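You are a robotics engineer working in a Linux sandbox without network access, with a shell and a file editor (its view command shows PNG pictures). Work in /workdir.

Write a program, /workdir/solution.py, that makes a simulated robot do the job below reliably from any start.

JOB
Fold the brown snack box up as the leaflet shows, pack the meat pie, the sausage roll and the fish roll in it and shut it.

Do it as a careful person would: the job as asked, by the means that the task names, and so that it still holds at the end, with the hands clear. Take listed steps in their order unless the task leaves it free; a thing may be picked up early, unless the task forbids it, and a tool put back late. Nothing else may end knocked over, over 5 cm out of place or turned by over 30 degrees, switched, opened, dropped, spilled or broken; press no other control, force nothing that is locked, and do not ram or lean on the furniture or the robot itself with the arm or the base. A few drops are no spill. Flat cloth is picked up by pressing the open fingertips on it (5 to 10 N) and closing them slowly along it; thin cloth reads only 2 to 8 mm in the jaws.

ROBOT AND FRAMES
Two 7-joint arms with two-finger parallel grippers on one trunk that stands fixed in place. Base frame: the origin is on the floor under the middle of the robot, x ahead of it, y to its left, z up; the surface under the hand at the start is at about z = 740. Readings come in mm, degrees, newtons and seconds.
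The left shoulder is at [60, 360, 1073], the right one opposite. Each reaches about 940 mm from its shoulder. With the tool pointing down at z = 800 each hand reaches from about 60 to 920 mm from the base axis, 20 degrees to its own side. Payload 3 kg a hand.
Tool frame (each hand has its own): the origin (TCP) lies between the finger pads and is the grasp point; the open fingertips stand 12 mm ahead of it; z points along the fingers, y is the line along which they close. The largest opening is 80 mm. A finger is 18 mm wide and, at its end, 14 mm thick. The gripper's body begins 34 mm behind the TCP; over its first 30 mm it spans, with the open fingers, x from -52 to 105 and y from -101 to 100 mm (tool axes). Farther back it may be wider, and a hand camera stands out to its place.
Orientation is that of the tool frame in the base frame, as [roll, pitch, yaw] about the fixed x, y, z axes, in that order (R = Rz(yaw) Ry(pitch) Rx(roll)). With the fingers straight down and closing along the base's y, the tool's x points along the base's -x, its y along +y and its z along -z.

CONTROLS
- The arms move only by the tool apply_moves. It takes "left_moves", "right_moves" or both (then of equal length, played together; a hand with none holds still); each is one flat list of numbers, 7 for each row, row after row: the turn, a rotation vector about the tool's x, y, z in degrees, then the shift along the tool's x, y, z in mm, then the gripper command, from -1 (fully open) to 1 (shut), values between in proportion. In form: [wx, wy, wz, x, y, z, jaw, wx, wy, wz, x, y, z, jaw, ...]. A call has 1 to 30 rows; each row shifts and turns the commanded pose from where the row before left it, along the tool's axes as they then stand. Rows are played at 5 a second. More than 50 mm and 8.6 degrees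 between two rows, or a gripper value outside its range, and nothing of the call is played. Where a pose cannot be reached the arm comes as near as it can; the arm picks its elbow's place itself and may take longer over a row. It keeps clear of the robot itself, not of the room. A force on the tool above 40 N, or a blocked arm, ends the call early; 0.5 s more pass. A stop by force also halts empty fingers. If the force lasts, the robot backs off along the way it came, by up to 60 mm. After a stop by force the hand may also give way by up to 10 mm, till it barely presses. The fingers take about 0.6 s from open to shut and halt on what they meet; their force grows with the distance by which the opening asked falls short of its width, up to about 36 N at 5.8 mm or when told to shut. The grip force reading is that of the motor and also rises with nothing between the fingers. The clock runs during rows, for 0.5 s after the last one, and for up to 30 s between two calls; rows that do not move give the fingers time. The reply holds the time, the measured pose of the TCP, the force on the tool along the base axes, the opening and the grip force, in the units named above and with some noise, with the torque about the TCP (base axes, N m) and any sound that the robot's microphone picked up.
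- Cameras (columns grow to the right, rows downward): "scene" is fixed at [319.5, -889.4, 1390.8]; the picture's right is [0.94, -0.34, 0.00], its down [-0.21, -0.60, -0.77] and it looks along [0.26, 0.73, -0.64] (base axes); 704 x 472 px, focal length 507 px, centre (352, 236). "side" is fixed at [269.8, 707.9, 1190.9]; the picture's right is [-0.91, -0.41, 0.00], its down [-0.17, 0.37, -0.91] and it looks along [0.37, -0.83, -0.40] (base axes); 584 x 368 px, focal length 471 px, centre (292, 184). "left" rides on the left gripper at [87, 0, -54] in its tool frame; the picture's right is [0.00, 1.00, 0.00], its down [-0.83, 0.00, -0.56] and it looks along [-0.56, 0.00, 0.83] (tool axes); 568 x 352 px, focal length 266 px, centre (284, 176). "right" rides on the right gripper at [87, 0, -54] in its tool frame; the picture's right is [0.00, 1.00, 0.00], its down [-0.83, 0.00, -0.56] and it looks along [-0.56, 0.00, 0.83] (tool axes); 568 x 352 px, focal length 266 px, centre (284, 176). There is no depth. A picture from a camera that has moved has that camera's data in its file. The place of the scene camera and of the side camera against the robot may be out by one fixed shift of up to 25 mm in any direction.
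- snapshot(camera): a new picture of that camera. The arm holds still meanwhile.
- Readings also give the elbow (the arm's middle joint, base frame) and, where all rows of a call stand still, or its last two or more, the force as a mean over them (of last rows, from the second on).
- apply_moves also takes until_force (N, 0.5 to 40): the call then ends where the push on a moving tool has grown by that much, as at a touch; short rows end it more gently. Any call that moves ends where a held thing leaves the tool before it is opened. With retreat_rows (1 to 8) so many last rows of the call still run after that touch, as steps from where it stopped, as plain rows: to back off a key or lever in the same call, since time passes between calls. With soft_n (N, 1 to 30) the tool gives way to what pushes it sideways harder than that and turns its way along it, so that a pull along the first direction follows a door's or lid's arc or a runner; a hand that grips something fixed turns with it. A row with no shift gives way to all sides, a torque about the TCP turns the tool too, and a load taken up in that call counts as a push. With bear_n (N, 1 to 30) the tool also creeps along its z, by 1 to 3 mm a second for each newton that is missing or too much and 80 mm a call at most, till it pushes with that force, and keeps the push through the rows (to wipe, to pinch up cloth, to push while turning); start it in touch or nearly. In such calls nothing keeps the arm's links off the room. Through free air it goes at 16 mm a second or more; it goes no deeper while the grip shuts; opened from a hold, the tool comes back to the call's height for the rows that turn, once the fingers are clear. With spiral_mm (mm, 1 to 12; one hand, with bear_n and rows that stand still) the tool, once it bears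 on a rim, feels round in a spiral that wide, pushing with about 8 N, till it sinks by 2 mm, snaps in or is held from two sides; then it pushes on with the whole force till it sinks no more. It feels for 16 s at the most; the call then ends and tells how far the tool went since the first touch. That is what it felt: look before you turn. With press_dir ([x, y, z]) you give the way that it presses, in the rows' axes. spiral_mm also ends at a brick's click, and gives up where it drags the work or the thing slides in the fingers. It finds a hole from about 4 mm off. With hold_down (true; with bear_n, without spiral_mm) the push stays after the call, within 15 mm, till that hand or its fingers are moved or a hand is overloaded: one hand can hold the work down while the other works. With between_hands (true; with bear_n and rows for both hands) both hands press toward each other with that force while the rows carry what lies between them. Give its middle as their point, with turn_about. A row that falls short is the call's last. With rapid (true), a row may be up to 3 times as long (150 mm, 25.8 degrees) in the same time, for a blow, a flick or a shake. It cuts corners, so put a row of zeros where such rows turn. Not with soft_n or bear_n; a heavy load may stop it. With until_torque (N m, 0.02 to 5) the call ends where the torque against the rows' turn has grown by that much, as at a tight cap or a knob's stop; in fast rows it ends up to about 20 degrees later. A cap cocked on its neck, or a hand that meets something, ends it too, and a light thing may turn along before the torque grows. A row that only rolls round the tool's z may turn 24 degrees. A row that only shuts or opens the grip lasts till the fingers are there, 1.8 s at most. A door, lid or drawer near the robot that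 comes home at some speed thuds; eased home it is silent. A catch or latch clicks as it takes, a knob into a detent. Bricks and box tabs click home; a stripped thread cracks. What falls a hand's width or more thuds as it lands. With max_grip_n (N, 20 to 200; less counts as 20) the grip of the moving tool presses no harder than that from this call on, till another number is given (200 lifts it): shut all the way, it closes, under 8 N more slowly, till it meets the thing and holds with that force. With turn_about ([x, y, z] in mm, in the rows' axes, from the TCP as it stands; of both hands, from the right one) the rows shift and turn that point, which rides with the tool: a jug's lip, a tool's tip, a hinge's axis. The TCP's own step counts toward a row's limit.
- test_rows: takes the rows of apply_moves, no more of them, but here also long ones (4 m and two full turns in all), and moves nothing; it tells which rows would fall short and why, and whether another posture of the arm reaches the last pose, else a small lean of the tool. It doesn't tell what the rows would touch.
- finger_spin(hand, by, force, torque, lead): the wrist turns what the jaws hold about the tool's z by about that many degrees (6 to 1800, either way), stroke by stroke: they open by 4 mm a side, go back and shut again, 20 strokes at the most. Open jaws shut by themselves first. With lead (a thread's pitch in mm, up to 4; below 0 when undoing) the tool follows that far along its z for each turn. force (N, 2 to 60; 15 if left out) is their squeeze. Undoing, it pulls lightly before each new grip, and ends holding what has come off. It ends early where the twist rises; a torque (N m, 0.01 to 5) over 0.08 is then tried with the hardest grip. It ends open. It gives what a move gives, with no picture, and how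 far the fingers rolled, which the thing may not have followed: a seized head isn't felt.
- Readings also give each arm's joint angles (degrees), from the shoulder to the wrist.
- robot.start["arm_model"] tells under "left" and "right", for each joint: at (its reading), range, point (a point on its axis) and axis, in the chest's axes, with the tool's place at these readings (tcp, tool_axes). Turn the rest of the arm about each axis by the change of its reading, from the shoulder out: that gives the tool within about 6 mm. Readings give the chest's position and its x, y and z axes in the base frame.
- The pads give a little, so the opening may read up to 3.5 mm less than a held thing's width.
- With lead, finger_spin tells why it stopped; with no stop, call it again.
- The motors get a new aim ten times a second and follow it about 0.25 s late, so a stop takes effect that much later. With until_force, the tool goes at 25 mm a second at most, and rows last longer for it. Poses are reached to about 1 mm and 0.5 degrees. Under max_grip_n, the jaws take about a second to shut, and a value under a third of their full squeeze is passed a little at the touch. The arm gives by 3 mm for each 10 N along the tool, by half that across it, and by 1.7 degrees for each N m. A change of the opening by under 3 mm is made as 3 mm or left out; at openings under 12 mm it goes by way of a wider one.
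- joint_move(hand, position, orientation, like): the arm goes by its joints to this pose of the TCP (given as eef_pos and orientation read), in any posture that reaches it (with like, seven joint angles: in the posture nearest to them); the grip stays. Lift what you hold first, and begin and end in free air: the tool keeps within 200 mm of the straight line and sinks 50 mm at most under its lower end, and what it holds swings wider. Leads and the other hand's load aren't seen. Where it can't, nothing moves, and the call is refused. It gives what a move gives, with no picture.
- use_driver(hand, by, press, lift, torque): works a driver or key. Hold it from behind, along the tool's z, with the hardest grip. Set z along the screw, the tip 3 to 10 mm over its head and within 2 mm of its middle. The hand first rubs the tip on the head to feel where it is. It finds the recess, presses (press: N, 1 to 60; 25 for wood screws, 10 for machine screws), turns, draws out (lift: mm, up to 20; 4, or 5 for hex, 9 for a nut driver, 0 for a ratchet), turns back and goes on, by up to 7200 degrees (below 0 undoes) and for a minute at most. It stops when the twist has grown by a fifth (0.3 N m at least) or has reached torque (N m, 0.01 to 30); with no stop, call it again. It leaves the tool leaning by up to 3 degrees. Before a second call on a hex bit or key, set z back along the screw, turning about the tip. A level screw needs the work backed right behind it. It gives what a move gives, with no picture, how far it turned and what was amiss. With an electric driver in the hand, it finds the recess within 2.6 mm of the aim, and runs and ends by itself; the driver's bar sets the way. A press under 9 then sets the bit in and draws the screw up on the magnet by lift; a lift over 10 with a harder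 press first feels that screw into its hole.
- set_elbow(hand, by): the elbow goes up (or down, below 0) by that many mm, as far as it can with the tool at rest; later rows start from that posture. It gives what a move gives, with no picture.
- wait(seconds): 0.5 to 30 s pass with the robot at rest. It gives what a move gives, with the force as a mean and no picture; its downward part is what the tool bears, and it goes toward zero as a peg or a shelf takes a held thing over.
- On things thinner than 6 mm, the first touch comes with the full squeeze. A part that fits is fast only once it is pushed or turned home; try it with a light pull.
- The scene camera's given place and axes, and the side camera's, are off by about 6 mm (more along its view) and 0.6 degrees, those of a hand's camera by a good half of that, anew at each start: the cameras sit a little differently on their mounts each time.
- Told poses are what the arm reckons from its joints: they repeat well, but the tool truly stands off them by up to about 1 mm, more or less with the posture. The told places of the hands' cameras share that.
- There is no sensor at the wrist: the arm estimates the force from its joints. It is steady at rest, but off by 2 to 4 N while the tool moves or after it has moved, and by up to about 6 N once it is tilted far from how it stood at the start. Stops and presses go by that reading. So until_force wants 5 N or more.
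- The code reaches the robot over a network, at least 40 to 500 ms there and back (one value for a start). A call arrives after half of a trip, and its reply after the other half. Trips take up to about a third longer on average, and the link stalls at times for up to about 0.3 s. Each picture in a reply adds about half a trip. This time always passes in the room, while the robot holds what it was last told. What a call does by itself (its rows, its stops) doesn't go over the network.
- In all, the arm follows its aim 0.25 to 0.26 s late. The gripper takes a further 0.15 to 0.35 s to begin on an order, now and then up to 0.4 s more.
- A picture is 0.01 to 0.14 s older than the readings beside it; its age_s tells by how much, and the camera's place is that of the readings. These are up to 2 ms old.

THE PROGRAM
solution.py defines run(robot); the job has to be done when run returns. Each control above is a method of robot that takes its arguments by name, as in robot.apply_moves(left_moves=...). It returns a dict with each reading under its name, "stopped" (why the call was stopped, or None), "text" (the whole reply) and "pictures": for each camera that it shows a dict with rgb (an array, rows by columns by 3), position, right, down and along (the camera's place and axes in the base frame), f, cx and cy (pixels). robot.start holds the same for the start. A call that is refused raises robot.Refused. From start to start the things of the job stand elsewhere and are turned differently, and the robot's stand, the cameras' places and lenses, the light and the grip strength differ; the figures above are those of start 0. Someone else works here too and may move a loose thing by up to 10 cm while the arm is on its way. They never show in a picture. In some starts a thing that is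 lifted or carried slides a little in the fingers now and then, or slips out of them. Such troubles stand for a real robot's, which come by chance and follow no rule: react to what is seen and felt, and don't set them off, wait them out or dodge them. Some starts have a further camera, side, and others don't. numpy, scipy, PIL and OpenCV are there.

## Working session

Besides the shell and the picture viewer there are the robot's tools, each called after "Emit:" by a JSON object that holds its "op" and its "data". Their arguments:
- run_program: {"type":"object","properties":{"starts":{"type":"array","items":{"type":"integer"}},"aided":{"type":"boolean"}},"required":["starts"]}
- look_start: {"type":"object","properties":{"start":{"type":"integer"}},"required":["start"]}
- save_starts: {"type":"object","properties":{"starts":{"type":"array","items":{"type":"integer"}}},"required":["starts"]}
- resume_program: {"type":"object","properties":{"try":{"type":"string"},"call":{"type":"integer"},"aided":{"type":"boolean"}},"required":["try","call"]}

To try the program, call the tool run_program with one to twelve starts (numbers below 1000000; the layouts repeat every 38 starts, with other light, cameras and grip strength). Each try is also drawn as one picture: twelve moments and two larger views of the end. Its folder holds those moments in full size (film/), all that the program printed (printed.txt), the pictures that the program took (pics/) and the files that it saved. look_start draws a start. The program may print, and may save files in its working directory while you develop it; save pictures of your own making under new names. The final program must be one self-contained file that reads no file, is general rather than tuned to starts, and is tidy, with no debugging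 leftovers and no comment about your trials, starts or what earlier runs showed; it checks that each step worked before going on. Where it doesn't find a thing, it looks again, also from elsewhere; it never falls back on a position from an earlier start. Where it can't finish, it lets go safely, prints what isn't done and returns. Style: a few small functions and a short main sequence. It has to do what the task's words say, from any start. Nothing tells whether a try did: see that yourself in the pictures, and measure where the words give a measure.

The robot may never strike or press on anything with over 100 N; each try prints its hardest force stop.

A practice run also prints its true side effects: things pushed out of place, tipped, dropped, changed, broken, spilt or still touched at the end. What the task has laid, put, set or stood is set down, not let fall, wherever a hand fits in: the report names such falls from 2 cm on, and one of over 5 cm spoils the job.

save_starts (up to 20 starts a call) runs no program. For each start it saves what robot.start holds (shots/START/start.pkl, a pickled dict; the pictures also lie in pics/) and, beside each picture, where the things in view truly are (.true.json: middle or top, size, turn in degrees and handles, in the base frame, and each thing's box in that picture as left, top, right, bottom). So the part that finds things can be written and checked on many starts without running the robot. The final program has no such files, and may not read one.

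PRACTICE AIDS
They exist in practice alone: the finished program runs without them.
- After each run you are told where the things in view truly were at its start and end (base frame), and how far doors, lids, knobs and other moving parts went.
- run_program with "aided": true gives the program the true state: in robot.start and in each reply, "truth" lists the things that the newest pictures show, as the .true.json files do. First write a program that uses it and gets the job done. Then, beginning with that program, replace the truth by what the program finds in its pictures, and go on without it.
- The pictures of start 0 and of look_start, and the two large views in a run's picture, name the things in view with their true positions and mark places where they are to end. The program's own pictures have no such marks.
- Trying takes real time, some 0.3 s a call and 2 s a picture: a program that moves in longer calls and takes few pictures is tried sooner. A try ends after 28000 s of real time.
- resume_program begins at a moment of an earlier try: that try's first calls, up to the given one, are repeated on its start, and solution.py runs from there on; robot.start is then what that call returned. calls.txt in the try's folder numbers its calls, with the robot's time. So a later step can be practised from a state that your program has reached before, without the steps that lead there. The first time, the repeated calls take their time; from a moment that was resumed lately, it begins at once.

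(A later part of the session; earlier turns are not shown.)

Emit:
{"op": "resume_program", "data": {"try": "046_start18", "call": 136, "aided": true}}

```text
start 18: the program ran to its end; ended at 295 s after 47 calls; force stops 0; side effects: none; picture: runs/047_start18/film.png
truly, at the start (base frame, mm): brown snack box middle [546.0, -108.0, 741.0], turned 180.0 degrees; meat pie middle [449.0, 214.0, 753.0], turned 61.0 degrees; brown snack box inside top [546.0, -110.0, 743.0], turned 180.0 degrees; sausage roll middle [597.0, 192.0, 753.0], turned 77.0 degrees; fish roll middle [654.0, 291.0, 752.0], turned 3.0 degrees; brown snack box right side middle [428.0, -107.0, 741.0], turned to 0.0 degrees (shut 90.0, open 0.0); brown snack box front wall middle [547.0, 15.0, 741.0], turned to -0.0 degrees (shut 90.0, open 0.0); brown snack box right front ear middle [429.0, 15.0, 741.0], turned to -0.0 degrees (shut 90.0, open 0.0); brown snack box back wall middle [545.0, -231.0, 741.0], turned to -0.0 degrees (shut 90.0, open 0.0); brown snack box inner wall middle [547.0, 75.0, 741.0], turned to -0.0 degrees (shut 90.0, open 0.0); brown snack box wall top middle [547.0, 45.0, 741.0], turned to -0.0 degrees (shut 90.0, open 0.0); brown snack box left side middle [664.0, -109.0, 741.0], turned to 0.0 degrees (shut 90.0, open 0.0); brown snack box right back ear middle [427.0, -230.0, 741.0], turned to 0.0 degrees (shut 90.0, open 0.0); brown snack box left front ear middle [665.0, 14.0, 741.0], turned to -0.0 degrees (shut 90.0, open 0.0); brown snack box left back ear middle [663.0, -231.0, 741.0], turned to 0.0 degrees (shut 90.0, open 0.0); brown snack box lid middle [544.0, -349.0, 741.0], turned to 0.0 degrees (shut 90.0, open 0.0)
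truly, at the end (base frame, mm): brown snack box middle [492.0, -111.0, 742.0], turned -178.0 degrees; meat pie middle [449.0, 214.0, 753.0], turned 61.0 degrees; brown snack box inside top [493.0, -113.0, 743.0], turned -178.0 degrees; sausage roll middle [597.0, 192.0, 753.0], turned 77.0 degrees; fish roll middle [654.0, 291.0, 752.0], turned 3.0 degrees; brown snack box inner wall middle [489.0, -11.0, 796.0], turned to 32.7 degrees (shut 90.0, open 0.0); brown snack box wall top middle [488.0, 16.0, 786.0], turned to 79.4 degrees (shut 90.0, open 0.0); brown snack box front wall middle [488.0, 2.0, 762.0], turned to 51.5 degrees (shut 90.0, open 0.0); brown snack box right front ear middle [425.0, -18.0, 770.0], turned to 84.9 degrees (shut 90.0, open 0.0); brown snack box left front ear middle [553.0, -13.0, 770.0], turned to 84.9 degrees (shut 90.0, open 0.0); brown snack box lid middle [501.0, -353.0, 741.0], turned to 0.9 degrees (shut 90.0, open 0.0); brown snack box left lid wing middle [609.0, -352.0, 742.0], turned to 1.2 degrees (shut 90.0, open 0.0); brown snack box back wall middle [497.0, -235.0, 742.0], turned to -1.2 degrees (shut 90.0, open 0.0); brown snack box right lid wing middle [394.0, -360.0, 742.0], turned to 0.2 degrees (shut 90.0, open 0.0); brown snack box right side middle [400.0, -115.0, 769.0], turned to 87.0 degrees (shut 90.0, open 0.0); brown snack box left side middle [585.0, -108.0, 769.0], turned to 87.0 degrees (shut 90.0, open 0.0)
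truly, parts that move: brown snack box right side turns from 90 (shut) to 0 (open) degrees: 0 at the start, 0 to 91 on the way, 87 at the end; brown snack box front wall turns from 90 (shut) to 0 (open) degrees: -0 at the start, -0.1 to 90.5 on the way, 51.5 at the end; brown snack box right front ear turns from 90 (shut) to 0 (open) degrees: -0 at the start, -19.2 to 143.7 on the way, 84.9 at the end; brown snack box back wall turns from 90 (shut) to 0 (open) degrees: -0 at the start, -2.8 to 12.9 on the way, -1.2 at the end; brown snack box inner wall turns from 90 (shut) to 0 (open) degrees: -0 at the start, -7.3 to 63.6 on the way, 32.7 at the end; brown snack box wall top turns from 90 (shut) to 0 (open) degrees: -0 at the start, -0 to 144.2 on the way, 79.4 at the end; brown snack box left side turns from 90 (shut) to 0 (open) degrees: 0 at the start, 0 to 150.4 on the way, 87 at the end; brown snack box right back ear turns from 90 (shut) to 0 (open) degrees: 0 at the start, -19 to 142.9 on the way, 79.1 at the end
frame [ 491.7 -110.7] 2.2
[265.7] held R p[   0.1 -229.9    4.8] e[0.1 0.1 5.4] F[-2.6  0.8 15.3] op 0.0 20.2
(96, 42, 25, 80) fw=90 wt=70 iw=-1 rs=83 ls=82 rfe=104 [492.0, -111.0, 742.0] 0 L [ 3.   5.3 -0.3] R [-1.8 -0.1 14.7] 80.1 0.8
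(97, 42, 42, 80) fw=90 wt=69 iw=-1 rs=83 ls=83 rfe=101 [492.0, -111.0, 742.0] 0 L [1.  2.7 0.3] R [-2.3 -0.9 14.9] 80.1 0.6
(97, 42, 42, 48) fw=89 wt=67 iw=-1 rs=84 ls=84 rfe=96 [492.0, -112.0, 742.0] 0 L [2.5 2.  0.5] R [-1.2 -1.3 14.3] 48.3 1.0
(97, 39, 12, 40) fw=90 wt=98 iw=6 rs=90 ls=90 rfe=93 [492.0, -112.0, 741.0] 0 L [-0.4  1.6  2.1] R [-2.1 -2.5 14.8] 40.0 0.8
(97, 32, 0, 33) fw=90 wt=99 iw=29 rs=90 ls=90 rfe=92 [492.0, -112.0, 741.0] 0 L [-0.4  2.6  8.1] R [-2.7 -2.9 14.9] 33.5 2.0
[280.7]  L p[ 0.7 84.4 29.8] e[0.7 0.4 3.8] F[ 2.1 -1.2  0.1] op 25.2 4.5 stopped in row 2 (left hand): the held thing left the tool; the commanded pose is now the measured one
(97, 26, 0, 26) fw=90 wt=99 iw=48 rs=90 ls=90 rfe=90 [492.0, -111.0, 741.0] 0 L [0.1 3.3 8.8] R [-0.8 -0.8 14.2] 25.2 4.4
(97, 22, 0, 18) fw=90 wt=98 iw=59 rs=90 ls=90 rfe=90 [493.0, -112.0, 741.0] 0 L [-0.3  2.1 13.7] R [ 0.  -1.9 13.7] 19.7 7.9
(98, 20, 0, 11) fw=90 wt=98 iw=61 rs=90 ls=90 rfe=90 [493.0, -112.0, 741.0] 0 L [ 2.9 -5.6 13. ] R [-0.1 -1.5 14. ] 19.0 26.3
(98, 20, 0, 7) fw=89 wt=97 iw=63 rs=90 ls=90 rfe=90 [493.0, -112.0, 741.0] 0 L [ 1.6 -8.4 11.8] R [-0.1 -1.6 13.8] 18.4 25.0
shut fw=89 wt=96 iw=64 rs=90 ls=90 rfe=90 [493.0, -112.0, 741.0] 0 L [ 1.5 -7.9 12.6] R [ 0.  -1.5 13.9] 18.4 24.6
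open fw=89 wt=97 iw=52 rs=90 ls=90 rfe=90 [493.0, -112.0, 742.0] 0 L [-0.8 -1.2  0.5] R [-0.3 -1.5 14. ] 30.6 1.3
frame [ 492.4 -111.5] 2.1
[294] end iw=33 wt=79 fw=52 rfe=85 lfe=85 llw=1 bw=-1 rs=87 ls=87 [492.0, -111.0, 742.0] -178.0 0
```

```bash
cd /workdir; ls; ls dev; wc -l dev/*.py; cat dev/lib0.py dev/lib1.py
```

```text
dev
pics
runs
shots
solution.py
start0
e1.py
e10.py
e11.py
e12.py
e13.py
e14.py
e15.py
e16.py
e17.py
e18.py
e2.py
e3.py
e4.py
e5.py
e6.py
e7.py
e8.py
e9.py
edge.py
handprof.py
l002.png
l004.png
l007.png
l009.png
l011.png
l014.png
l016.png
l018.png
l021.png
lay.py
lib0.py
lib1.py
lib2.py
m_a.png
m_b.png
m_c.png
mont.py
o014.png
o016.png
o018.png
o021.png
ortho.py
summ.py
t.png
t2.png
   31 dev/e1.py
   23 dev/e10.py
    9 dev/e11.py
   29 dev/e12.py
    7 dev/e13.py
   26 dev/e14.py
   22 dev/e15.py
    3 dev/e16.py
   33 dev/e17.py
   12 dev/e18.py
   26 dev/e2.py
   26 dev/e3.py
   26 dev/e4.py
   26 dev/e5.py
   22 dev/e6.py
   11 dev/e7.py
   24 dev/e8.py
   14 dev/e9.py
   12 dev/edge.py
   15 dev/handprof.py
   26 dev/lay.py
  129 dev/lib0.py
   62 dev/lib1.py
  226 dev/lib2.py
   17 dev/mont.py
   25 dev/ortho.py
   13 dev/summ.py
  895 total
import numpy as np, pickle, time
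from scipy.spatial.transform import Rotation as Rot
np.set_printoptions(precision=1, suppress=True, linewidth=170)
DOWN = np.diag([-1., 1, -1])
CAM = np.array([87., 0, -54])
HANDS = ('left', 'right')
def rot(axis, deg):
    a = np.eye(3)['xyz'.index(axis)] if isinstance(axis, str) else np.array(axis, float)/np.linalg.norm(axis)
    return Rot.from_rotvec(a*np.radians(deg)).as_matrix()
def jaw(mm): return float(np.clip(1-mm/40, -1, 1))
def cs(d): return np.cos(np.radians(d)), np.sin(np.radians(d))
class Bot:
    """poses are given in the box frame: (R, tip position, opening)"""
    def __init__(s, robot):
        s.robot = robot; s.r = robot.start
        s.open = {h: (0 if s.r[h+'_opening']<6 else round(s.r[h+'_opening'])) for h in HANDS}
        s.cmd = {h: s.meas(h) for h in HANDS}
        s.F = (np.eye(3), np.zeros(3)); s.T = {}; s.verbose = False; s.strict = True
    def frame(s, x, y, th): s.F = (rot('z', th), np.array([x, y, 740.]))
    def meas(s, h):
        return Rot.from_euler('xyz', s.r[h+'_orientation'], degrees=True).as_matrix(), np.array(s.r[h+'_eef_pos'], float)
    def local(s, R, p): return s.F[0].T @ R, s.F[0].T @ (p + 12*R[:,2] - s.F[1])
    def pose(s, h): return s.local(*s.cmd[h])
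    def world(s, R, p):
        R = s.F[0] @ R
        return R, s.F[0] @ np.array(p, float) + s.F[1] - 12*R[:,2]
    def plan(s, ways, step, turn):
        cur = dict(s.cmd); op = dict(s.open); out = []
        for i in range(max(len(w) for w in ways.values())):
            seg = {}; n = 1
            for h, way in ways.items():
                w_ = way[min(i, len(way)-1)]
                R1, p1 = s.world(w_[0], w_[1]); R0, p0 = cur[h]
                w = Rot.from_matrix(R0.T @ R1).as_rotvec()
                n = int(max(n, np.ceil(np.linalg.norm(p1-p0)/step-1e-6), np.ceil(np.degrees(np.linalg.norm(w))/turn-1e-6)))
                seg[h] = (R0, p0, w, p1, w_[2] if len(w_) > 2 else op[h]); cur[h] = (R1, p1); op[h] = seg[h][4]
            for k in range(1, n+1):
                out.append({h: (R0 @ Rot.from_rotvec(w*k/n).as_matrix(), p0+(p1-p0)*k/n, o) for h, (R0, p0, w, p1, o) in seg.items()})
        return out
    def rows(s, chunk):
        args = {}
        for h in chunk[0]:
            R0, p0 = s.cmd[h]; rows = []
            for c in chunk:
                R, p, o = c[h]
                rows += list(Rot.from_matrix(R0.T @ R).as_rotvec(degrees=True)) + list(R0.T @ (p-p0)) + [jaw(o)]
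                R0, p0 = R, p
            args[h+'_moves'] = [float(v) for v in rows]
        return args
    def log(s, hs, tag=''):
        r = s.r
        extra = [l for l in r['text'].split('\n') if not l.startswith(('clock','left_','right_','chest','stops so')) and 'joints allow' not in l]
        o = f"[{r['clock']:.1f}] {tag}"
        for h in hs:
            p = s.local(*s.meas(h))[1]
            o += f" {h[0].upper()} p{p} e{p-s.pose(h)[1]} F{s.F[0].T@np.array(r[h+'_force'])} op {r[h+'_opening']} {r[h+'_finger_force']}"
        print(o, *extra)
    def go(s, left=None, right=None, step=40, turn=8, tag='', **kw):
        ways = {h: ([w] if isinstance(w, tuple) else w) for h, w in (('left', left), ('right', right)) if w is not None}
        plan = s.plan(ways, step, turn)
        for i in range(0, len(plan), 30):
            chunk = plan[i:i+30]
            s.r = s.robot.apply_moves(**s.rows(chunk), **kw)
            t = s.r['text']; bad = False
            for h in ways:
                s.cmd[h] = chunk[-1][h][:2]; s.open[h] = chunk[-1][h][2]
            if s.r['stopped'] or 'hand out of reach' in t or 'bear_n' in kw or 'soft_n' in kw or 'now the measured' in t:
                s.cmd = {h: s.meas(h) for h in HANDS}; bad = True
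            if bad: break
        if bad or s.verbose or 'heard' in t or 'click' in t: s.log(ways, tag)
        if bad and s.strict: raise SystemExit
        return s.r
    def test(s, left=None, right=None):
        ways = {h: ([w] if isinstance(w, tuple) else w) for h, w in (('left', left), ('right', right)) if w is not None}
        r = s.robot.test_rows(**s.rows(s.plan(ways, 1e4, 1e4)))
        print('TEST', r['text'])
    def still(s, h, n=3, op=None, **kw):
        R, p = s.pose(h)
        return s.go(**{h: [(R, p, s.open[h] if op is None else op)]*n}, **kw)
    def truth(s, *cams):
        T = {}
        for c in cams or ('scene',):
            for t in s.robot.snapshot(camera=c).get('truth', []): T[t['name'].replace('brown snack box ', '')] = t
        s.T.update(T)
        print('    T', {''.join(w[0] for w in k.split()): t['now'] for k, t in T.items() if 'now' in t and abs(t['now']) > 0.6}, [T['brown snack box'][k] for k in ('centre','yaw','tilt')] if 'brown snack box' in T else None)
        return T
    def reframe(s):
        T = s.T; c = np.array(T['brown snack box']['centre'][:2]); s.frame(c[0], c[1], T['brown snack box']['yaw']-180)
def tool(yaw=0, rx=0, ry=0): return rot('x', rx) @ rot('y', ry) @ rot('z', yaw) @ DOWN
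def trueframe(b, T=None):
    T = T or {t['name'].replace('brown snack box ', ''): t for t in b.robot.start['truth']}
    c = np.array(T['brown snack box']['centre'][:2], float)
    ref = {'lid': (0,-241.3), 'back wall': (0,-123.3), 'front wall': (0,123.4), 'right side': (-118.1,0), 'left side': (118.1,0), 'lid flap': (0,-354.6), 'inner wall': (0,182.6)}
    piv = {'back wall': (0,-96.5), 'front wall': (0,96.5), 'right side': (-91.5,0), 'left side': (91.5,0)}
    A = [(0,0)]; B = [c]
    for k, v in piv.items():
        if k in T: A.append(v); B.append(T[k]['pivot'][:2])
    if 'lid' in T and abs(T['lid']['now'])<3 and abs(T.get('back wall',{'now':0})['now'])<3: A.append(ref['lid']); B.append(T['lid']['centre'][:2])
    A = np.array(A, float); B = np.array(B, float); a = A-A.mean(0); bb = B-B.mean(0)
    th = np.degrees(np.arctan2((a[:,0]*bb[:,1]-a[:,1]*bb[:,0]).sum(), (a*bb).sum())) if len(A) > 2 else (T['brown snack box']['yaw'])%360-180
    o = B.mean(0) - rot('z', th)[:2,:2] @ A.mean(0)
    b.frame(o[0], o[1], th); print('frame', o, round(th,1))
class Crease:
    """frame on a crease: X points out over the flat panel, Z up"""
    def __init__(s, x, y, psi): s.o = np.array([x, y, 0.]); s.Q = rot('z', psi); s.psi = psi
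    def at(s, yaw, lean, p, *g):
        # yaw in the box frame; lean>0 tips the tool's top outward
        return (s.Q @ rot('y', lean) @ s.Q.T @ tool(yaw), s.o + s.Q @ np.array(p, float), *g)
def pinch(b, h, C, yaw, L, t0, a, tmax=27, press=7):
    def P(tau, g, xin, z=2.7):
        c, s_ = cs(tau); k = g/2+10
        return C.at(yaw, -tau, [xin + k*c, 0, z + k*s_], g)
    g0 = min(80, L + a - 10 + 7)
    b.go(**{h: P(t0, g0, -a, 20)})
    b.go(**{h: P(t0, g0, -a, 6)}, step=5)
    b.go(**{h: P(t0, g0, -a, 2.7-press)}, step=0.8)
    R, p = b.pose(h)
    g1 = L + a - 10 - 4
    b.go(**{h: [(R, p, g) for g in np.repeat(np.linspace(g0, g1, 4)[1:], 2)]})
    x1 = -a + (g0-g1)/2
    way = []
    for t in np.arange(3, tmax+1, 3):
        c, s_ = cs(t); d = a*(1-c) + L - np.sqrt(L*L-(a*s_)**2)
        g = g1 - 3*np.ceil(d/3-0.2)
        way.append(P(t, g, x1, 2.7-press))
    b.go(**{h: way}); b.truth(h)
    R, p = b.pose(h)
    b.go(**{h: [(R, p+[0,0,15])]}, step=3)
    b.go(**{h: P(0, g0, -a, 60)})
class Edge:
    """a crease with its frame: X out over the flat panel, Y along the crease, Z up"""
    def __init__(s, x, y, psi, yaw, L):
        s.o = np.array([x, y, 0.]); s.Q = rot('z', psi); s.yaw = yaw; s.L = L
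    def put(s, x, z, lean=0, roll=0, psi=0, side=0, g=0, y=0, lead=9):
        R = rot('y', lean) @ rot('x', roll) @ rot('z', psi); k = side*(g/2+7)
        p = np.array([x, y+k, z]) - R @ np.array([-lead, k, 0])
        return s.Q @ R @ s.Q.T @ tool(s.yaw), s.o + s.Q @ p, g
    def on(s, phi, lean, bite, **kw):
        """finger side against the panel at angle phi, the tip corner `bite` below its edge"""
        c, sn = cs(phi); e = np.array([s.L*c + 1.35*sn, 1.35 + s.L*sn - 1.35*c])
        a, b_ = cs(max(phi, 90-lean))
        return s.put(e[0]-bite*a, e[1]-bite*b_, lean, **kw)
def hold(b, h, R, x, y, press=9, g=0):
    b.go(**{h: [(R, [x, y, 70], g), (R, [x, y, 8], g)]})
    b.go(**{h: (R, [x, y, 4.5-press], g)}, step=0.8)
def walk(b, h, E, g=40, bite=3, show=True):
    L = E.L
    b.go(**{h: [E.put(L+6, 50, 0, -1, 4, 1, g), E.put(L+6, 4, 0, -1, 4, 1, g)]})
    b.go(**{h: [E.put(L+4, -1.5, 0, -1, 4, 1, g), E.put(L-bite, -1.5, 0, -1, 4, 1, g)]}, step=0.8)
    b.go(**{h: E.put(L-bite, 7, 0, 7, 4, 1, g)}, step=2)
    if show: b.truth(h)
    b.go(**{h: E.put(L-bite-0.5, 0.5, 0, 7, -4, -1, g)}, step=2, turn=3)
    if show: b.truth(h)
def look(b, *cams):
    for c in cams:
        for t in b.robot.snapshot(camera=c).get('truth', []):
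            b.T[t['name'].replace('brown snack box ', '')] = t
def ang(b, name, cam):
    look(b, cam); return b.T[name]['now']
def show(b, tag, *cams):
    look(b, *cams); B = b.T['brown snack box']
    print(f"[{b.r['clock']:.0f}]", tag, ' '.join(f"{''.join(w[0] for w in k.split())}={t['now']:.0f}" for k, t in b.T.items() if 'now' in t and abs(t['now']) > 1), B['centre'], B['yaw'], B['tilt'])
def refresh(b):
    b.T = {}; look(b, 'scene', 'side', 'left', 'right'); trueframe(b, b.T)
def pry(b, h, E, bite=7, top=45, lean=-3):
    L = E.L
    b.go(**{h: [E.put(L+4, 30, lean, lead=14), E.put(L+4, 3, lean, lead=14)]})
    b.go(**{h: E.put(L+4, -1.5, lean, lead=14)}, step=0.8)
    z = b.local(*b.meas(h))[1][2] - b.pose(h)[1][2] - 1.5
    b.go(**{h: [E.put(L+4, z-0.3, lean, lead=14), E.put(L-bite, z-0.3, lean, lead=14)]}, step=0.8)
    b.go(**{h: [E.put((L-bite)*cs(a)[0], z+(L-bite)*cs(a)[1], lean, lead=14) for a in np.arange(3, top+1, 3)]}, step=3)
    b.log([h]); show(b, 'pried', h)
    b.go(**{h: [E.put((L-2)*cs(a)[0], z+(L-2)*cs(a)[1], lean, lead=14) for a in np.arange(top-8, 20, -8)]+[E.put(L+12, 25, lean, lead=14), E.put(L+20, 60, lean, lead=14)]}, step=8)
def sweep(b, h, E, top):
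    b.go(**{h: [E.put(E.L+15, 50, 25), E.put(E.L+12, 9, 25)]})
    b.go(**{h: [E.on(a, 25, 7 if a < 30 else 10) for a in list(range(15, top, 5))+[top]]}, step=5)
    b.log([h]); show(b, 'swept', h)
    b.go(**{h: [E.on(a, 25, 10) for a in range(top-8, top-50, -8)]+[E.put(30, 90, 25)]}, step=12)
    show(b, 'rest', h)
def lift(b, h, dz=70):
    R, p = b.pose(h); b.go(**{h: [(R, p+[0, 0, 10]), (R, p+[0, 0, dz])]}, step=20)
def ear(b, h, sx, sy, yaw, top=118):
    """vertical hinge at (91.5 sx, 93.2 sy)"""
    def P(a, r=42, z=22, off=14):
        c, s_ = cs(a); d = np.array([-sx*s_, sy*c]); n = np.array([sx*c, sy*s_])
        p = np.array([91.5*sx, 93.2*sy]) + r*d + off*n
        return (tool(yaw), [p[0], p[1], z], 0)
    b.go(**{h: [P(0, z=90, off=30), P(0, off=30)]})
    b.go(**{h: [P(a) for a in list(range(0, top, 8))+[top]]}, step=8)
    show(b, 'ear', h)
    b.go(**{h: [P(a) for a in range(top-12, top-50, -12)]+[P(top-50, z=90)]}, step=20)
```

```bash
cd /workdir; cat dev/lib2.py; echo ------; cat dev/e17.py; echo -----; cat dev/e18.py
```

```text
def about(w, o, axis, deg, share=1.0):
    R, p, g = w; o = np.array(o, float)
    return rot(axis, deg*share) @ R, o + rot(axis, deg) @ (np.array(p, float)-o), g
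def drag(b, h, x, y, th, at=(0, -40), press=3):
    R = tool(0)
    b.go(**{h: [(R, [*at, 60], 80), (R, [*at, 8], 80)]})
    b.go(**{h: (R, [*at, 3.5-press], 80)}, step=0.8); b.log([h], 'pressed')
    b.frame(x, y, th)
    b.go(**{h: (R, [*at, 3.5-press], 80)}, step=5, turn=2); b.log([h], 'dragged')
    lift(b, h)
def sweep2(b, h, E, start, top, dwell=20, floor=10):
    def P(a, bite=10):
        R, p, g = E.on(a, 25, bite); p[2] = max(p[2], floor-3.8); return R, p, g
    R, p, g = P(start); out = E.Q @ [22, 0, 0]
    b.go(**{h: [(R, p+out+[0, 0, 50], 0), (R, p+out, 0)]})
    b.go(**{h: [P(a) for a in list(range(start, 125, 5))+list(range(125, top, 3))+[top]]}, step=5)
    b.still(h, dwell)
    b.log(HANDS); show(b, 'swept', h)
    b.go(**{h: [E.on(a, 25, 10) for a in range(top-8, 70, -8)]+[E.put(35, 90, 25)]}, step=12)
    show(b, 'rest', h)
def tip(b, h, R, x, y, o, axis, deg, share=1.0, z=32):
    b.go(**{h: [(R, [x, y, 85], 36), (R, [x, y, z], 36)]})
    b.go(**{h: [(R, [x, y, z], 0)]*5})
    w = (R, [x, y, z], 0); n = int(abs(deg)//3)
    way = [about(w, o, axis, deg*k/n, share) for k in range(n+1)]
    b.go(**{h: way+[way[-1]]*15}); b.log(HANDS); show(b, 'tipped', 'scene', h)
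    b.go(**{h: way[::-1]+[(R, [x, y, z], 36)]*4+[(R, [x, y, 90], 36)]})
def ear2(b, h, sx, sy, yaw, top=140, dwell=15):
    def P(a, r=40, z=14, off=11):
        c, s_ = cs(a); d = np.array([-sx*s_, sy*c]); n = np.array([sx*c, sy*s_])
        p = np.array([91.5*sx, 93.2*sy]) + r*d + off*n
        return (tool(yaw), [p[0], p[1], z], 0)
    b.go(**{h: [P(0, z=80, off=45), P(0, off=45)]})
    b.go(**{h: [P(a) for a in list(range(-16, top, 8))+[top]]}, step=8)
    b.still(h, dwell); b.log([h]); show(b, 'ear', h)
    b.go(**{h: [P(a) for a in range(top-12, 65, -12)]+[P(65, z=80)]}, step=20)
    show(b, 'rest', h)
def ok(b, left=None, right=None):
    import re
    ways = {h: ([w] if isinstance(w, tuple) else w) for h, w in (('left', left), ('right', right)) if w is not None}
    t = b.robot.test_rows(**b.rows(b.plan(ways, 1e4, 1e4)))['text']
    m = re.findall(r'(other arm|itself|joint|reach)[^;]*?; short by ([\d.]+)', t)
    return 'ok' if 'short' not in t else (m[:2] or t[:200])
def push(b, h, x, y, th):
    R = tool(0)
    b.go(right=[(R, [165, -76, 60], 80), (R, [165, -76, 5], 80)])
    b.go(right=(R, [165, -76, -1], 80), step=0.8)
    z = b.local(*b.meas(h))[1][2]+0.3
    b.go(right=[(R, [165, -76, z], 80), (R, [153.7, -76, z], 80)], step=6)
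    b.frame(x, y, th)
    b.go(right=[(R, [153.7, -76, z], 80), (R, [160, -76, z+5], 80)], step=10)
    lift(b, h, 60)

def swing(b, h, R, p, yaw, g=None, out=20):
    Rw, pw = b.world(R, p); s = 1 if h == 'right' else -1
    az = np.degrees(np.arctan2(s*pw[1]+360, pw[0]-60)); th = np.degrees(np.arctan2(b.F[0][1, 0], b.F[0][0, 0]))
    like = [az-out, 25, out, 115, -10, 70, az-s*(yaw+th)]
    t0 = b.r['clock']
    b.r = b.robot.joint_move(hand=h, position=[float(v) for v in pw], orientation=[float(v) for v in Rot.from_matrix(Rw).as_euler('xyz', degrees=True)], like=[float(v) for v in like])
    b.cmd = {k: b.meas(k) for k in HANDS}
    print(f"swing {h} {b.r['clock']-t0:.1f}s", np.array(b.r[h+'_joint angles']), b.r[h+'_elbow'], b.meas(h)[1]-pw, b.r['text'].split('\n')[0][:150])

def ear3(b, h, sx, sy, yaw, a0=-16, top=143, r=41, z=29):
    o = (91.5*sx, 93.2*sy, 0)
    def P(a, g, z=z): return tool(yaw+sx*sy*(a*0.88+4)), about((tool(yaw), [o[0], o[1]+sy*r, z], g), o, 'z', a*sx*sy)[1], g
    b.go(**{h: [P(a0, 40, 85), P(a0, 40)]})
    b.go(**{h: [P(a0, 0)]*4+[P(a, 0) for a in np.linspace(a0, top, 21)[1:]]})
    b.still(h, 15); b.log(HANDS); show(b, 'ear', h, 'scene')
    b.go(**{h: [P(a, 0) for a in np.linspace(top, 85, 9)[1:]]+[P(85, 24)]*3+[P(85, 24, 85)]})
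    show(b, 'rest', h, 'scene')

def side(yaw, y, z, lean, g=0, corner=9, x=0):
    """closed fingers, long axis along X; (y, z) is the tip corner on the -y (corner=9) or +y (corner=-9) side; lean>0: top toward +y"""
    R = rot('x', -lean); return R @ tool(yaw), np.array([x, y, z]) + R @ [0, corner, 0], g

def fork(yaw, y, z, lean, g, x=0):
    """long axis along Y; (y, z) is the middle of the -y finger's tip; lean>0: top toward +y"""
    R = rot('x', -lean); return R @ tool(yaw), np.array([x, y, z]) + R @ [0, g/2+7, 0], g

def jaws(yaw, y, z, lean, g, x=0):
    """long axis along Y; (y, z) is the inner tip corner of the +y finger; lean>0: top toward +y"""
    R = rot('x', -lean); return R @ tool(yaw), np.array([x, y, z]) + R @ [0, -g/2, 0], g
def chain(al, ph, d, n=0):
    """point on the inner wall, d from its hinge, n off its outer face"""
    h3 = min(ph, max(ph/2, 80)) if ph < 160 else ph/2
    p = np.array([96.5, 1.35]) + 53*np.array(cs(al)) + 6.8*np.array(cs(al+ph-h3)) + d*np.array(cs(al+ph))
    return p + n*np.array(cs(al+ph-90))

def hold(b, h, R, x, y, press=9, g=0):
    d = 9*abs(R[2, 0]) + (14+g/2)*abs(R[2, 1])
    b.go(**{h: [(R, [x, y, 70], g), (R, [x, y, 20+d], g), (R, [x, y, 10+d], g), (R, [x, y, 6+d], g)] + [(R, [x, y, z+d], g) for z in np.arange(5, 4.4-press, -0.8)]})

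def hold(b, h, R, x, y, press=9, g=0):
    d = 9*abs(R[2, 0]) + (14+g/2)*abs(R[2, 1])
    b.go(**{h: [(R, [x, y, 70], g), (R, [x, y, 30+d], g), (R, [x, y, 15+d], g)]}); b.log([h], 'above')
    b.go(**{h: [(R, [x, y, z+d], g) for z in (11, 8, 6)]}); b.log([h], 'near')
    b.go(**{h: [(R, [x, y, z+d], g) for z in np.arange(5, 4.4-press, -0.8)]}); b.log([h], 'held')

def hold(b, h, R, x, y, press=9, g=0):
    d = 9*abs(R[2, 0]) + (14+g/2)*abs(R[2, 1])
    b.go(**{h: [(R, [x, y, 70], g), (R, [x, y, 30+d], g), (R, [x, y, 15+d], g)]+[(R, [x, y, z+d], g) for z in (10, 7)]+[(R, [x, y, z+d], g) for z in np.arange(5, 4.4-press, -0.8)]}); b.log([h], 'held')
def sync(b, h, dz=30):
    lift(b, h, dz); b.cmd[h] = b.meas(h)

def jawpath(p, q, yaw=0, dg=4, dl=4, dp=4):
    p, q = np.array(p, float), np.array(q, float); d = np.abs(q-p)
    n = int(np.ceil(max(d[3]/dg, d[2]/dl, np.hypot(d[0], d[1])/dp, 1)))
    if d[3] > 0: n = max(1, int(d[3]//3.2)) if d[3]/n < 3.2 else n
    return [jaws(yaw, *(p+(q-p)*k/n)) for k in range(1, n+1)]

def brief(b, tag, h='left', names=('front wall', 'wall top', 'inner wall', 'right side', 'left side', 'right front ear'), cams=('side', 'left')):
    look(b, *cams); B = b.T['brown snack box']; T = b.T
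    print(tag, ' '.join(f"{''.join(w[0] for w in k.split())}={T[k]['now']:.0f}" for k in names if k in T), B['centre'], B['tilt'], 'L', np.array(b.r['left_force']), 'R', np.array(b.r['right_force']), b.r[h+'_opening'], b.r[h+'_finger_force'])
def crease_top(b):
    swing(b, 'left', tool(-90), [35, 156, 100], -90)
    swing(b, 'right', tool(90), [-94, -62, 120], 90)
    hold(b, 'left', tool(-90), 35, 157, press=6)
    tip(b, 'right', tool(90), -93.5, -62, (0, 149.5, 1.35), 'x', -45, 0.25, z=35)
    lift(b, 'left'); refresh(b); show(b, 'creased')
def far_side(b):
    RP = tool(180, ry=20)
    swing(b, 'right', RP, [108, -75, 100], 180)
    b.go(left=(tool(-90), [-94.5, 70, 100], 36))
    hold(b, 'right', RP, 108, -75, press=4)
    tip(b, 'left', tool(-90), -94.5, 70, (91.5, 0, 1.35), 'y', 44, 0.55, z=38)
    lift(b, 'right'); refresh(b); show(b, 'creased')
    RH = tool(0, rx=-12)
    b.go(left=(RH, [-25, 35, 100], 0), right=Edge(91.5, -35, 0, 180, 53.2).put(80, 80, 25))
    hold(b, 'left', RH, -25, 35, press=8)
    sweep2(b, 'right', Edge(91.5, -35, 0, 180, 53.2), 15, 158)
    lift(b, 'left', 100); refresh(b)
def ears(b):
    swing(b, 'left', tool(-90), [0, 185, 140], -90)
    b.go(right=(tool(90), [100, -140, 100], 40))
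    hold(b, 'left', tool(-90), 0, 185, press=7)
    for sx in (1, -1): ear3(b, 'right', sx, -1, 90, top=156, r=45, z=25)
    lift(b, 'left', 100); refresh(b)
    b.go(right=[(tool(90), [0, -180, 100], 0)])
    hold(b, 'right', tool(90), 0, -180, press=7)
    for sx in (1, -1): ear3(b, 'left', sx, 1, -90, top=156, r=45, z=25)
    lift(b, 'right', 100); refresh(b); show(b, 'end')

def low(R, g=0): return 9*abs(R[2, 0]) + (14+g/2)*abs(R[2, 1])
def hover(R, x, y): return [(R, [x, y, z+low(R)], 0) for z in (70, 30, 15, 10, 7)]
def down(R, x, y, press=6): return [(R, [x, y, z+low(R)], 0) for z in [5.6, 4.8, 4, 3.2, 2.4]+list(np.linspace(2.4, 3.5-press, 4)[1:])]
def up(R, x, y): return [(R, [x, y, z+low(R)], 0) for z in (2, 7)]
def ear4(b, h, o, H, sx, sy, yaw, a0=-16, top=156, r=45, z=25):
    c = (91.5*sx, 93.2*sy, 0)
    def P(a, g, z=z): return tool(yaw+sx*sy*(a*0.88+4)), about((tool(yaw), [c[0]+2*sx, c[1]+sy*r, z], g), c, 'z', a*sx*sy)[1], g
    b.go(**{h: [P(a0, 40, 85), P(a0, 40), P(a0, 0), P(a0, 0)]})
    b.go(**{o: down(*H)})
    b.go(**{h: [P(a, 0) for a in np.linspace(a0, top, 21)[1:]]+[P(top, 0)]*15+[P(a, 0) for a in np.linspace(top, 85, 9)[1:]]})
    b.go(**{h: [P(85, 24), P(85, 24), P(85, 24, 85)], o: up(*H)})
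def ears(b):
    H = (tool(-90), 0, 185)
    swing(b, 'left', tool(-90), [0, 185, 140], -90)
    b.go(right=(tool(90), [100, -140, 100], 40), left=hover(*H))
    for sx in (1, -1): ear4(b, 'right', 'left', H, sx, -1, 90)
    lift(b, 'left', 100); refresh(b)
    H = (tool(90), 0, -180)
    b.go(right=[(tool(90), [0, -180, 100], 0)]+hover(*H))
    for sx in (1, -1): ear4(b, 'left', 'right', H, sx, 1, -90)
    lift(b, 'right', 100); refresh(b); show(b, 'end')

def tilt(b, h, R, p, o, H, press, c, axis, deg, share):
    x, y, z = p
    b.go(**{h: [(R, p-50*R[:, 2], 36), (R, p, 36), (R, p, 0), (R, p, 0)]})
    b.go(**{o: down(*H, press)})
    n = int(abs(deg)//3); way = [about((R, p, 0), c, axis, deg*k/n, share) for k in range(n+1)]
    b.go(**{h: way[1:]+[way[-1]]*15}); b.log(HANDS); show(b, 'tipped', 'scene', h)
    k = n*2//5
    b.go(**{h: way[:k:-1]+[way[k]]*3+way[k::-1]+[(R, p, 36), (R, p, 36), (R, p-55*R[:, 2], 36)], o: [b.pose(o)]*(n-k)+up(*H)+[(H[0], [H[1], H[2], 40], 0)]})
def crease_top(b):
    H = (tool(-90), 35, 157); R = tool(90, rx=20)
    swing(b, 'left', H[0], [35, 157, 100], -90)
    swing(b, 'right', R, [-94, -85, 110], 90)
    b.go(left=hover(*H))
    tilt(b, 'right', R, np.array([-93.5, -58, 35]), 'left', H, 5, (0, 149.5, 1.35), 'x', -48, 0.7)
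    lift(b, 'left'); refresh(b); show(b, 'creased')
def far_side(b):
    H = (tool(180, ry=20), 108, -75)
    swing(b, 'right', H[0], [108, -75, 100], 180)
    b.go(left=(tool(-90, ry=-4), [-97, 70, 100], 36), right=hover(*H))
    tilt(b, 'left', tool(-90, ry=-4), np.array([-94, 70, 38]), 'right', H, 4, (91.5, 0, 1.35), 'y', 44, 0.65)
    lift(b, 'right'); refresh(b); show(b, 'creased')
    RH = tool(0, rx=-12)
    b.go(left=(RH, [-25, 35, 100], 0), right=Edge(91.5, -35, 0, 180, 53.2).put(80, 80, 25))
    hold(b, 'left', RH, -25, 35, press=8)
    sweep2(b, 'right', Edge(91.5, -35, 0, 180, 53.2), 15, 158)
    lift(b, 'left', 100); refresh(b)
def ears(b):
    H = (tool(90), 0, -180)
    swing(b, 'left', tool(-90), [60, 150, 140], -90)
    b.go(right=[(tool(90), [0, -180, 100], 0)]+hover(*H))
    for sx in (1, -1): ear4(b, 'left', 'right', H, sx, 1, -90)
    lift(b, 'right', 100); refresh(b); show(b, 'front')
    H = (tool(-90, rx=-10), 0, 134)
    b.go(right=(tool(90), [100, -140, 100], 40), left=[(H[0], [0, 140, 100], 0)]+hover(*H))
    for sx in (1, -1): ear4(b, 'right', 'left', H, sx, -1, 90)
    lift(b, 'left', 100); refresh(b); show(b, 'end')

swing0 = swing
def swing(b, h, R, p, yaw, **kw):
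    R0, p0 = b.pose(h)
    if p0[2] < 139: b.go(**{h: (R0, [p0[0], p0[1], 140])})
    swing0(b, h, R, [p[0], p[1], max(p[2], 140)], yaw, **kw)

import re
def go2(s, left=None, right=None, step=40, turn=8, tag='', **kw):
    ways = {h: ([w] if isinstance(w, tuple) else w) for h, w in (('left', left), ('right', right)) if w is not None}
    plan = s.plan(ways, step, turn); meant = {h: (*s.cmd[h], s.open[h]) for h in HANDS}; stops = 0
    while plan:
        chunk, plan = plan[:30], plan[30:]
        s.r = s.robot.apply_moves(**s.rows(chunk), **kw); t = s.r['text']
        for h in chunk[-1]: s.cmd[h] = chunk[-1][h][:2]; s.open[h] = chunk[-1][h][2]
        bad = s.r['stopped'] or 'hand out of reach' in t or 'now the measured' in t or 'bear_n' in kw
        if bad or s.verbose or 'heard' in t or 'click' in t: s.log(ways, tag)
        if bad:
            s.cmd = {h: s.meas(h) for h in HANDS}; stops += 1
            if 'held thing left' in t and stops < 5:
                k = int(re.search(r'stopped in row (\d+)', t).group(1))
                plan = [{**meant, **c} for c in chunk[k-1:]+plan]; continue
            if s.strict: raise SystemExit
            break
    return s.r
Bot.go = go2
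------
def chain(al, ph, d, n=0):
    return np.array([96.5, 1.35]) + 53*np.array(cs(al)) + d*np.array(cs(al+ph)) + n*np.array(cs(al+ph-90))
def roll(b):
    b.go(left=[fork(0, 235, 80, 6, 0)], right=(tool(90, rx=10), [0, -230, 100], 0))
    hold(b, 'right', tool(90, rx=10), 0, -230, press=8)
    def P(ph):
        lean = 6
        y, z = chain(0, ph, 59.5, 1.35); b_ = np.interp(ph, [0, 20, 70, 100], [5, 12, 12, 16])
        y, z = np.array([y, z]) - b_*np.array(cs(max(ph, 90-lean)))
        R = rot('x', -lean); return R @ tool(0), np.array([0, y, max(z, 6)]) + R @ [0, 14, 0], 0
    R, p, g = P(8)
    b.go(left=[(R, p+[0, 14, 30], 0), (R, p+[0, 14, 5], 0), (R, p+[0, 10, 0], 0)])
    for lo, hi in ((8, 40), (40, 100), (100, 153)):
        b.go(left=[P(a) for a in range(lo, hi, 4)], step=5); brief(b, f'b{hi}')
    b.still('left', 15)
    b.go(left=[P(a) for a in range(145, 80, -10)]+[fork(0, 175, 85, 0, 0)], step=12); brief(b, 'rest')
    def G(al, ph, g=0, up=0):
        y, z = chain(al, ph, 50); R = rot('x', (al+ph-90)*0.55)
        return R @ tool(0), np.array([0, y, z]) + R @ [0, 0, up-8], g
    H = (tool(90, rx=10), 0, -230)
    b.go(left=[G(0, 85, 40, 50), G(0, 85, 40), G(0, 85), G(0, 85)], right=up(*H)); b.go(right=down(*H, 7))
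    b.go(left=[G(88*t, 85-30*t) for t in np.linspace(0, 1, 25)[1:]]); b.still('left', 15); brief(b, 'up')
    b.go(left=[G(88-38*t, 55+25*t) for t in np.linspace(0, 1, 9)[1:]]+[G(50, 80, 30)]*3+[G(50, 80, 30, 45)]); brief(b, 'rest'); refresh(b)
    b.go(left=[jaws(0, 150, 100, 15, 80), jaws(0, 150, 60, 20, 80), jaws(0, 142, 39, 20, 80)])
    last = (142, 39, 20, 80)
    for p in ((96, 42, 25, 80), (97, 42, 42, 80), (97, 42, 42, 48), (97, 41, 25, 44), (97, 39, 12, 40), (97, 32, 0, 33), (97, 26, 0, 26), (97, 22, 0, 18), (98, 20, 0, 11), (98, 20, 0, 7)):
        b.go(left=jawpath(last, p), step=8); brief(b, str(p)); last = p
    b.still('left', 5, op=0); brief(b, 'shut')
    b.still('left', 4, op=30); brief(b, 'open'); lift(b, 'left', 80)
    lift(b, 'right', 100); refresh(b); show(b, 'end')
def run(robot):
    b = Bot(robot); refresh(b)
    crease_top(b); far_side(b); ears(b); roll(b)
-----
def roll2(b):
    sync(b, 'right', 10); hold(b, 'right', tool(90, rx=10), 0, -230, press=7)
    b.go(left=[jaws(0, 150, 100, 15, 80), jaws(0, 150, 60, 20, 80), jaws(0, 142, 39, 20, 80)])
    last = (142, 39, 20, 80)
    for p in ((96, 42, 25, 80), (97, 42, 42, 80), (97, 42, 42, 48), (97, 39, 12, 40), (97, 32, 0, 33), (97, 26, 0, 26), (97, 22, 0, 18), (98, 20, 0, 11), (98, 20, 0, 7)):
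        b.go(left=jawpath(last, p), step=8); brief(b, str(p)); last = p
    b.still('left', 5, op=0); brief(b, 'shut')
    b.still('left', 4, op=30); brief(b, 'open'); lift(b, 'left', 80)
    lift(b, 'right', 100); refresh(b); show(b, 'end')
def run(robot):
    b = Bot(robot); refresh(b)
    roll2(b)
```

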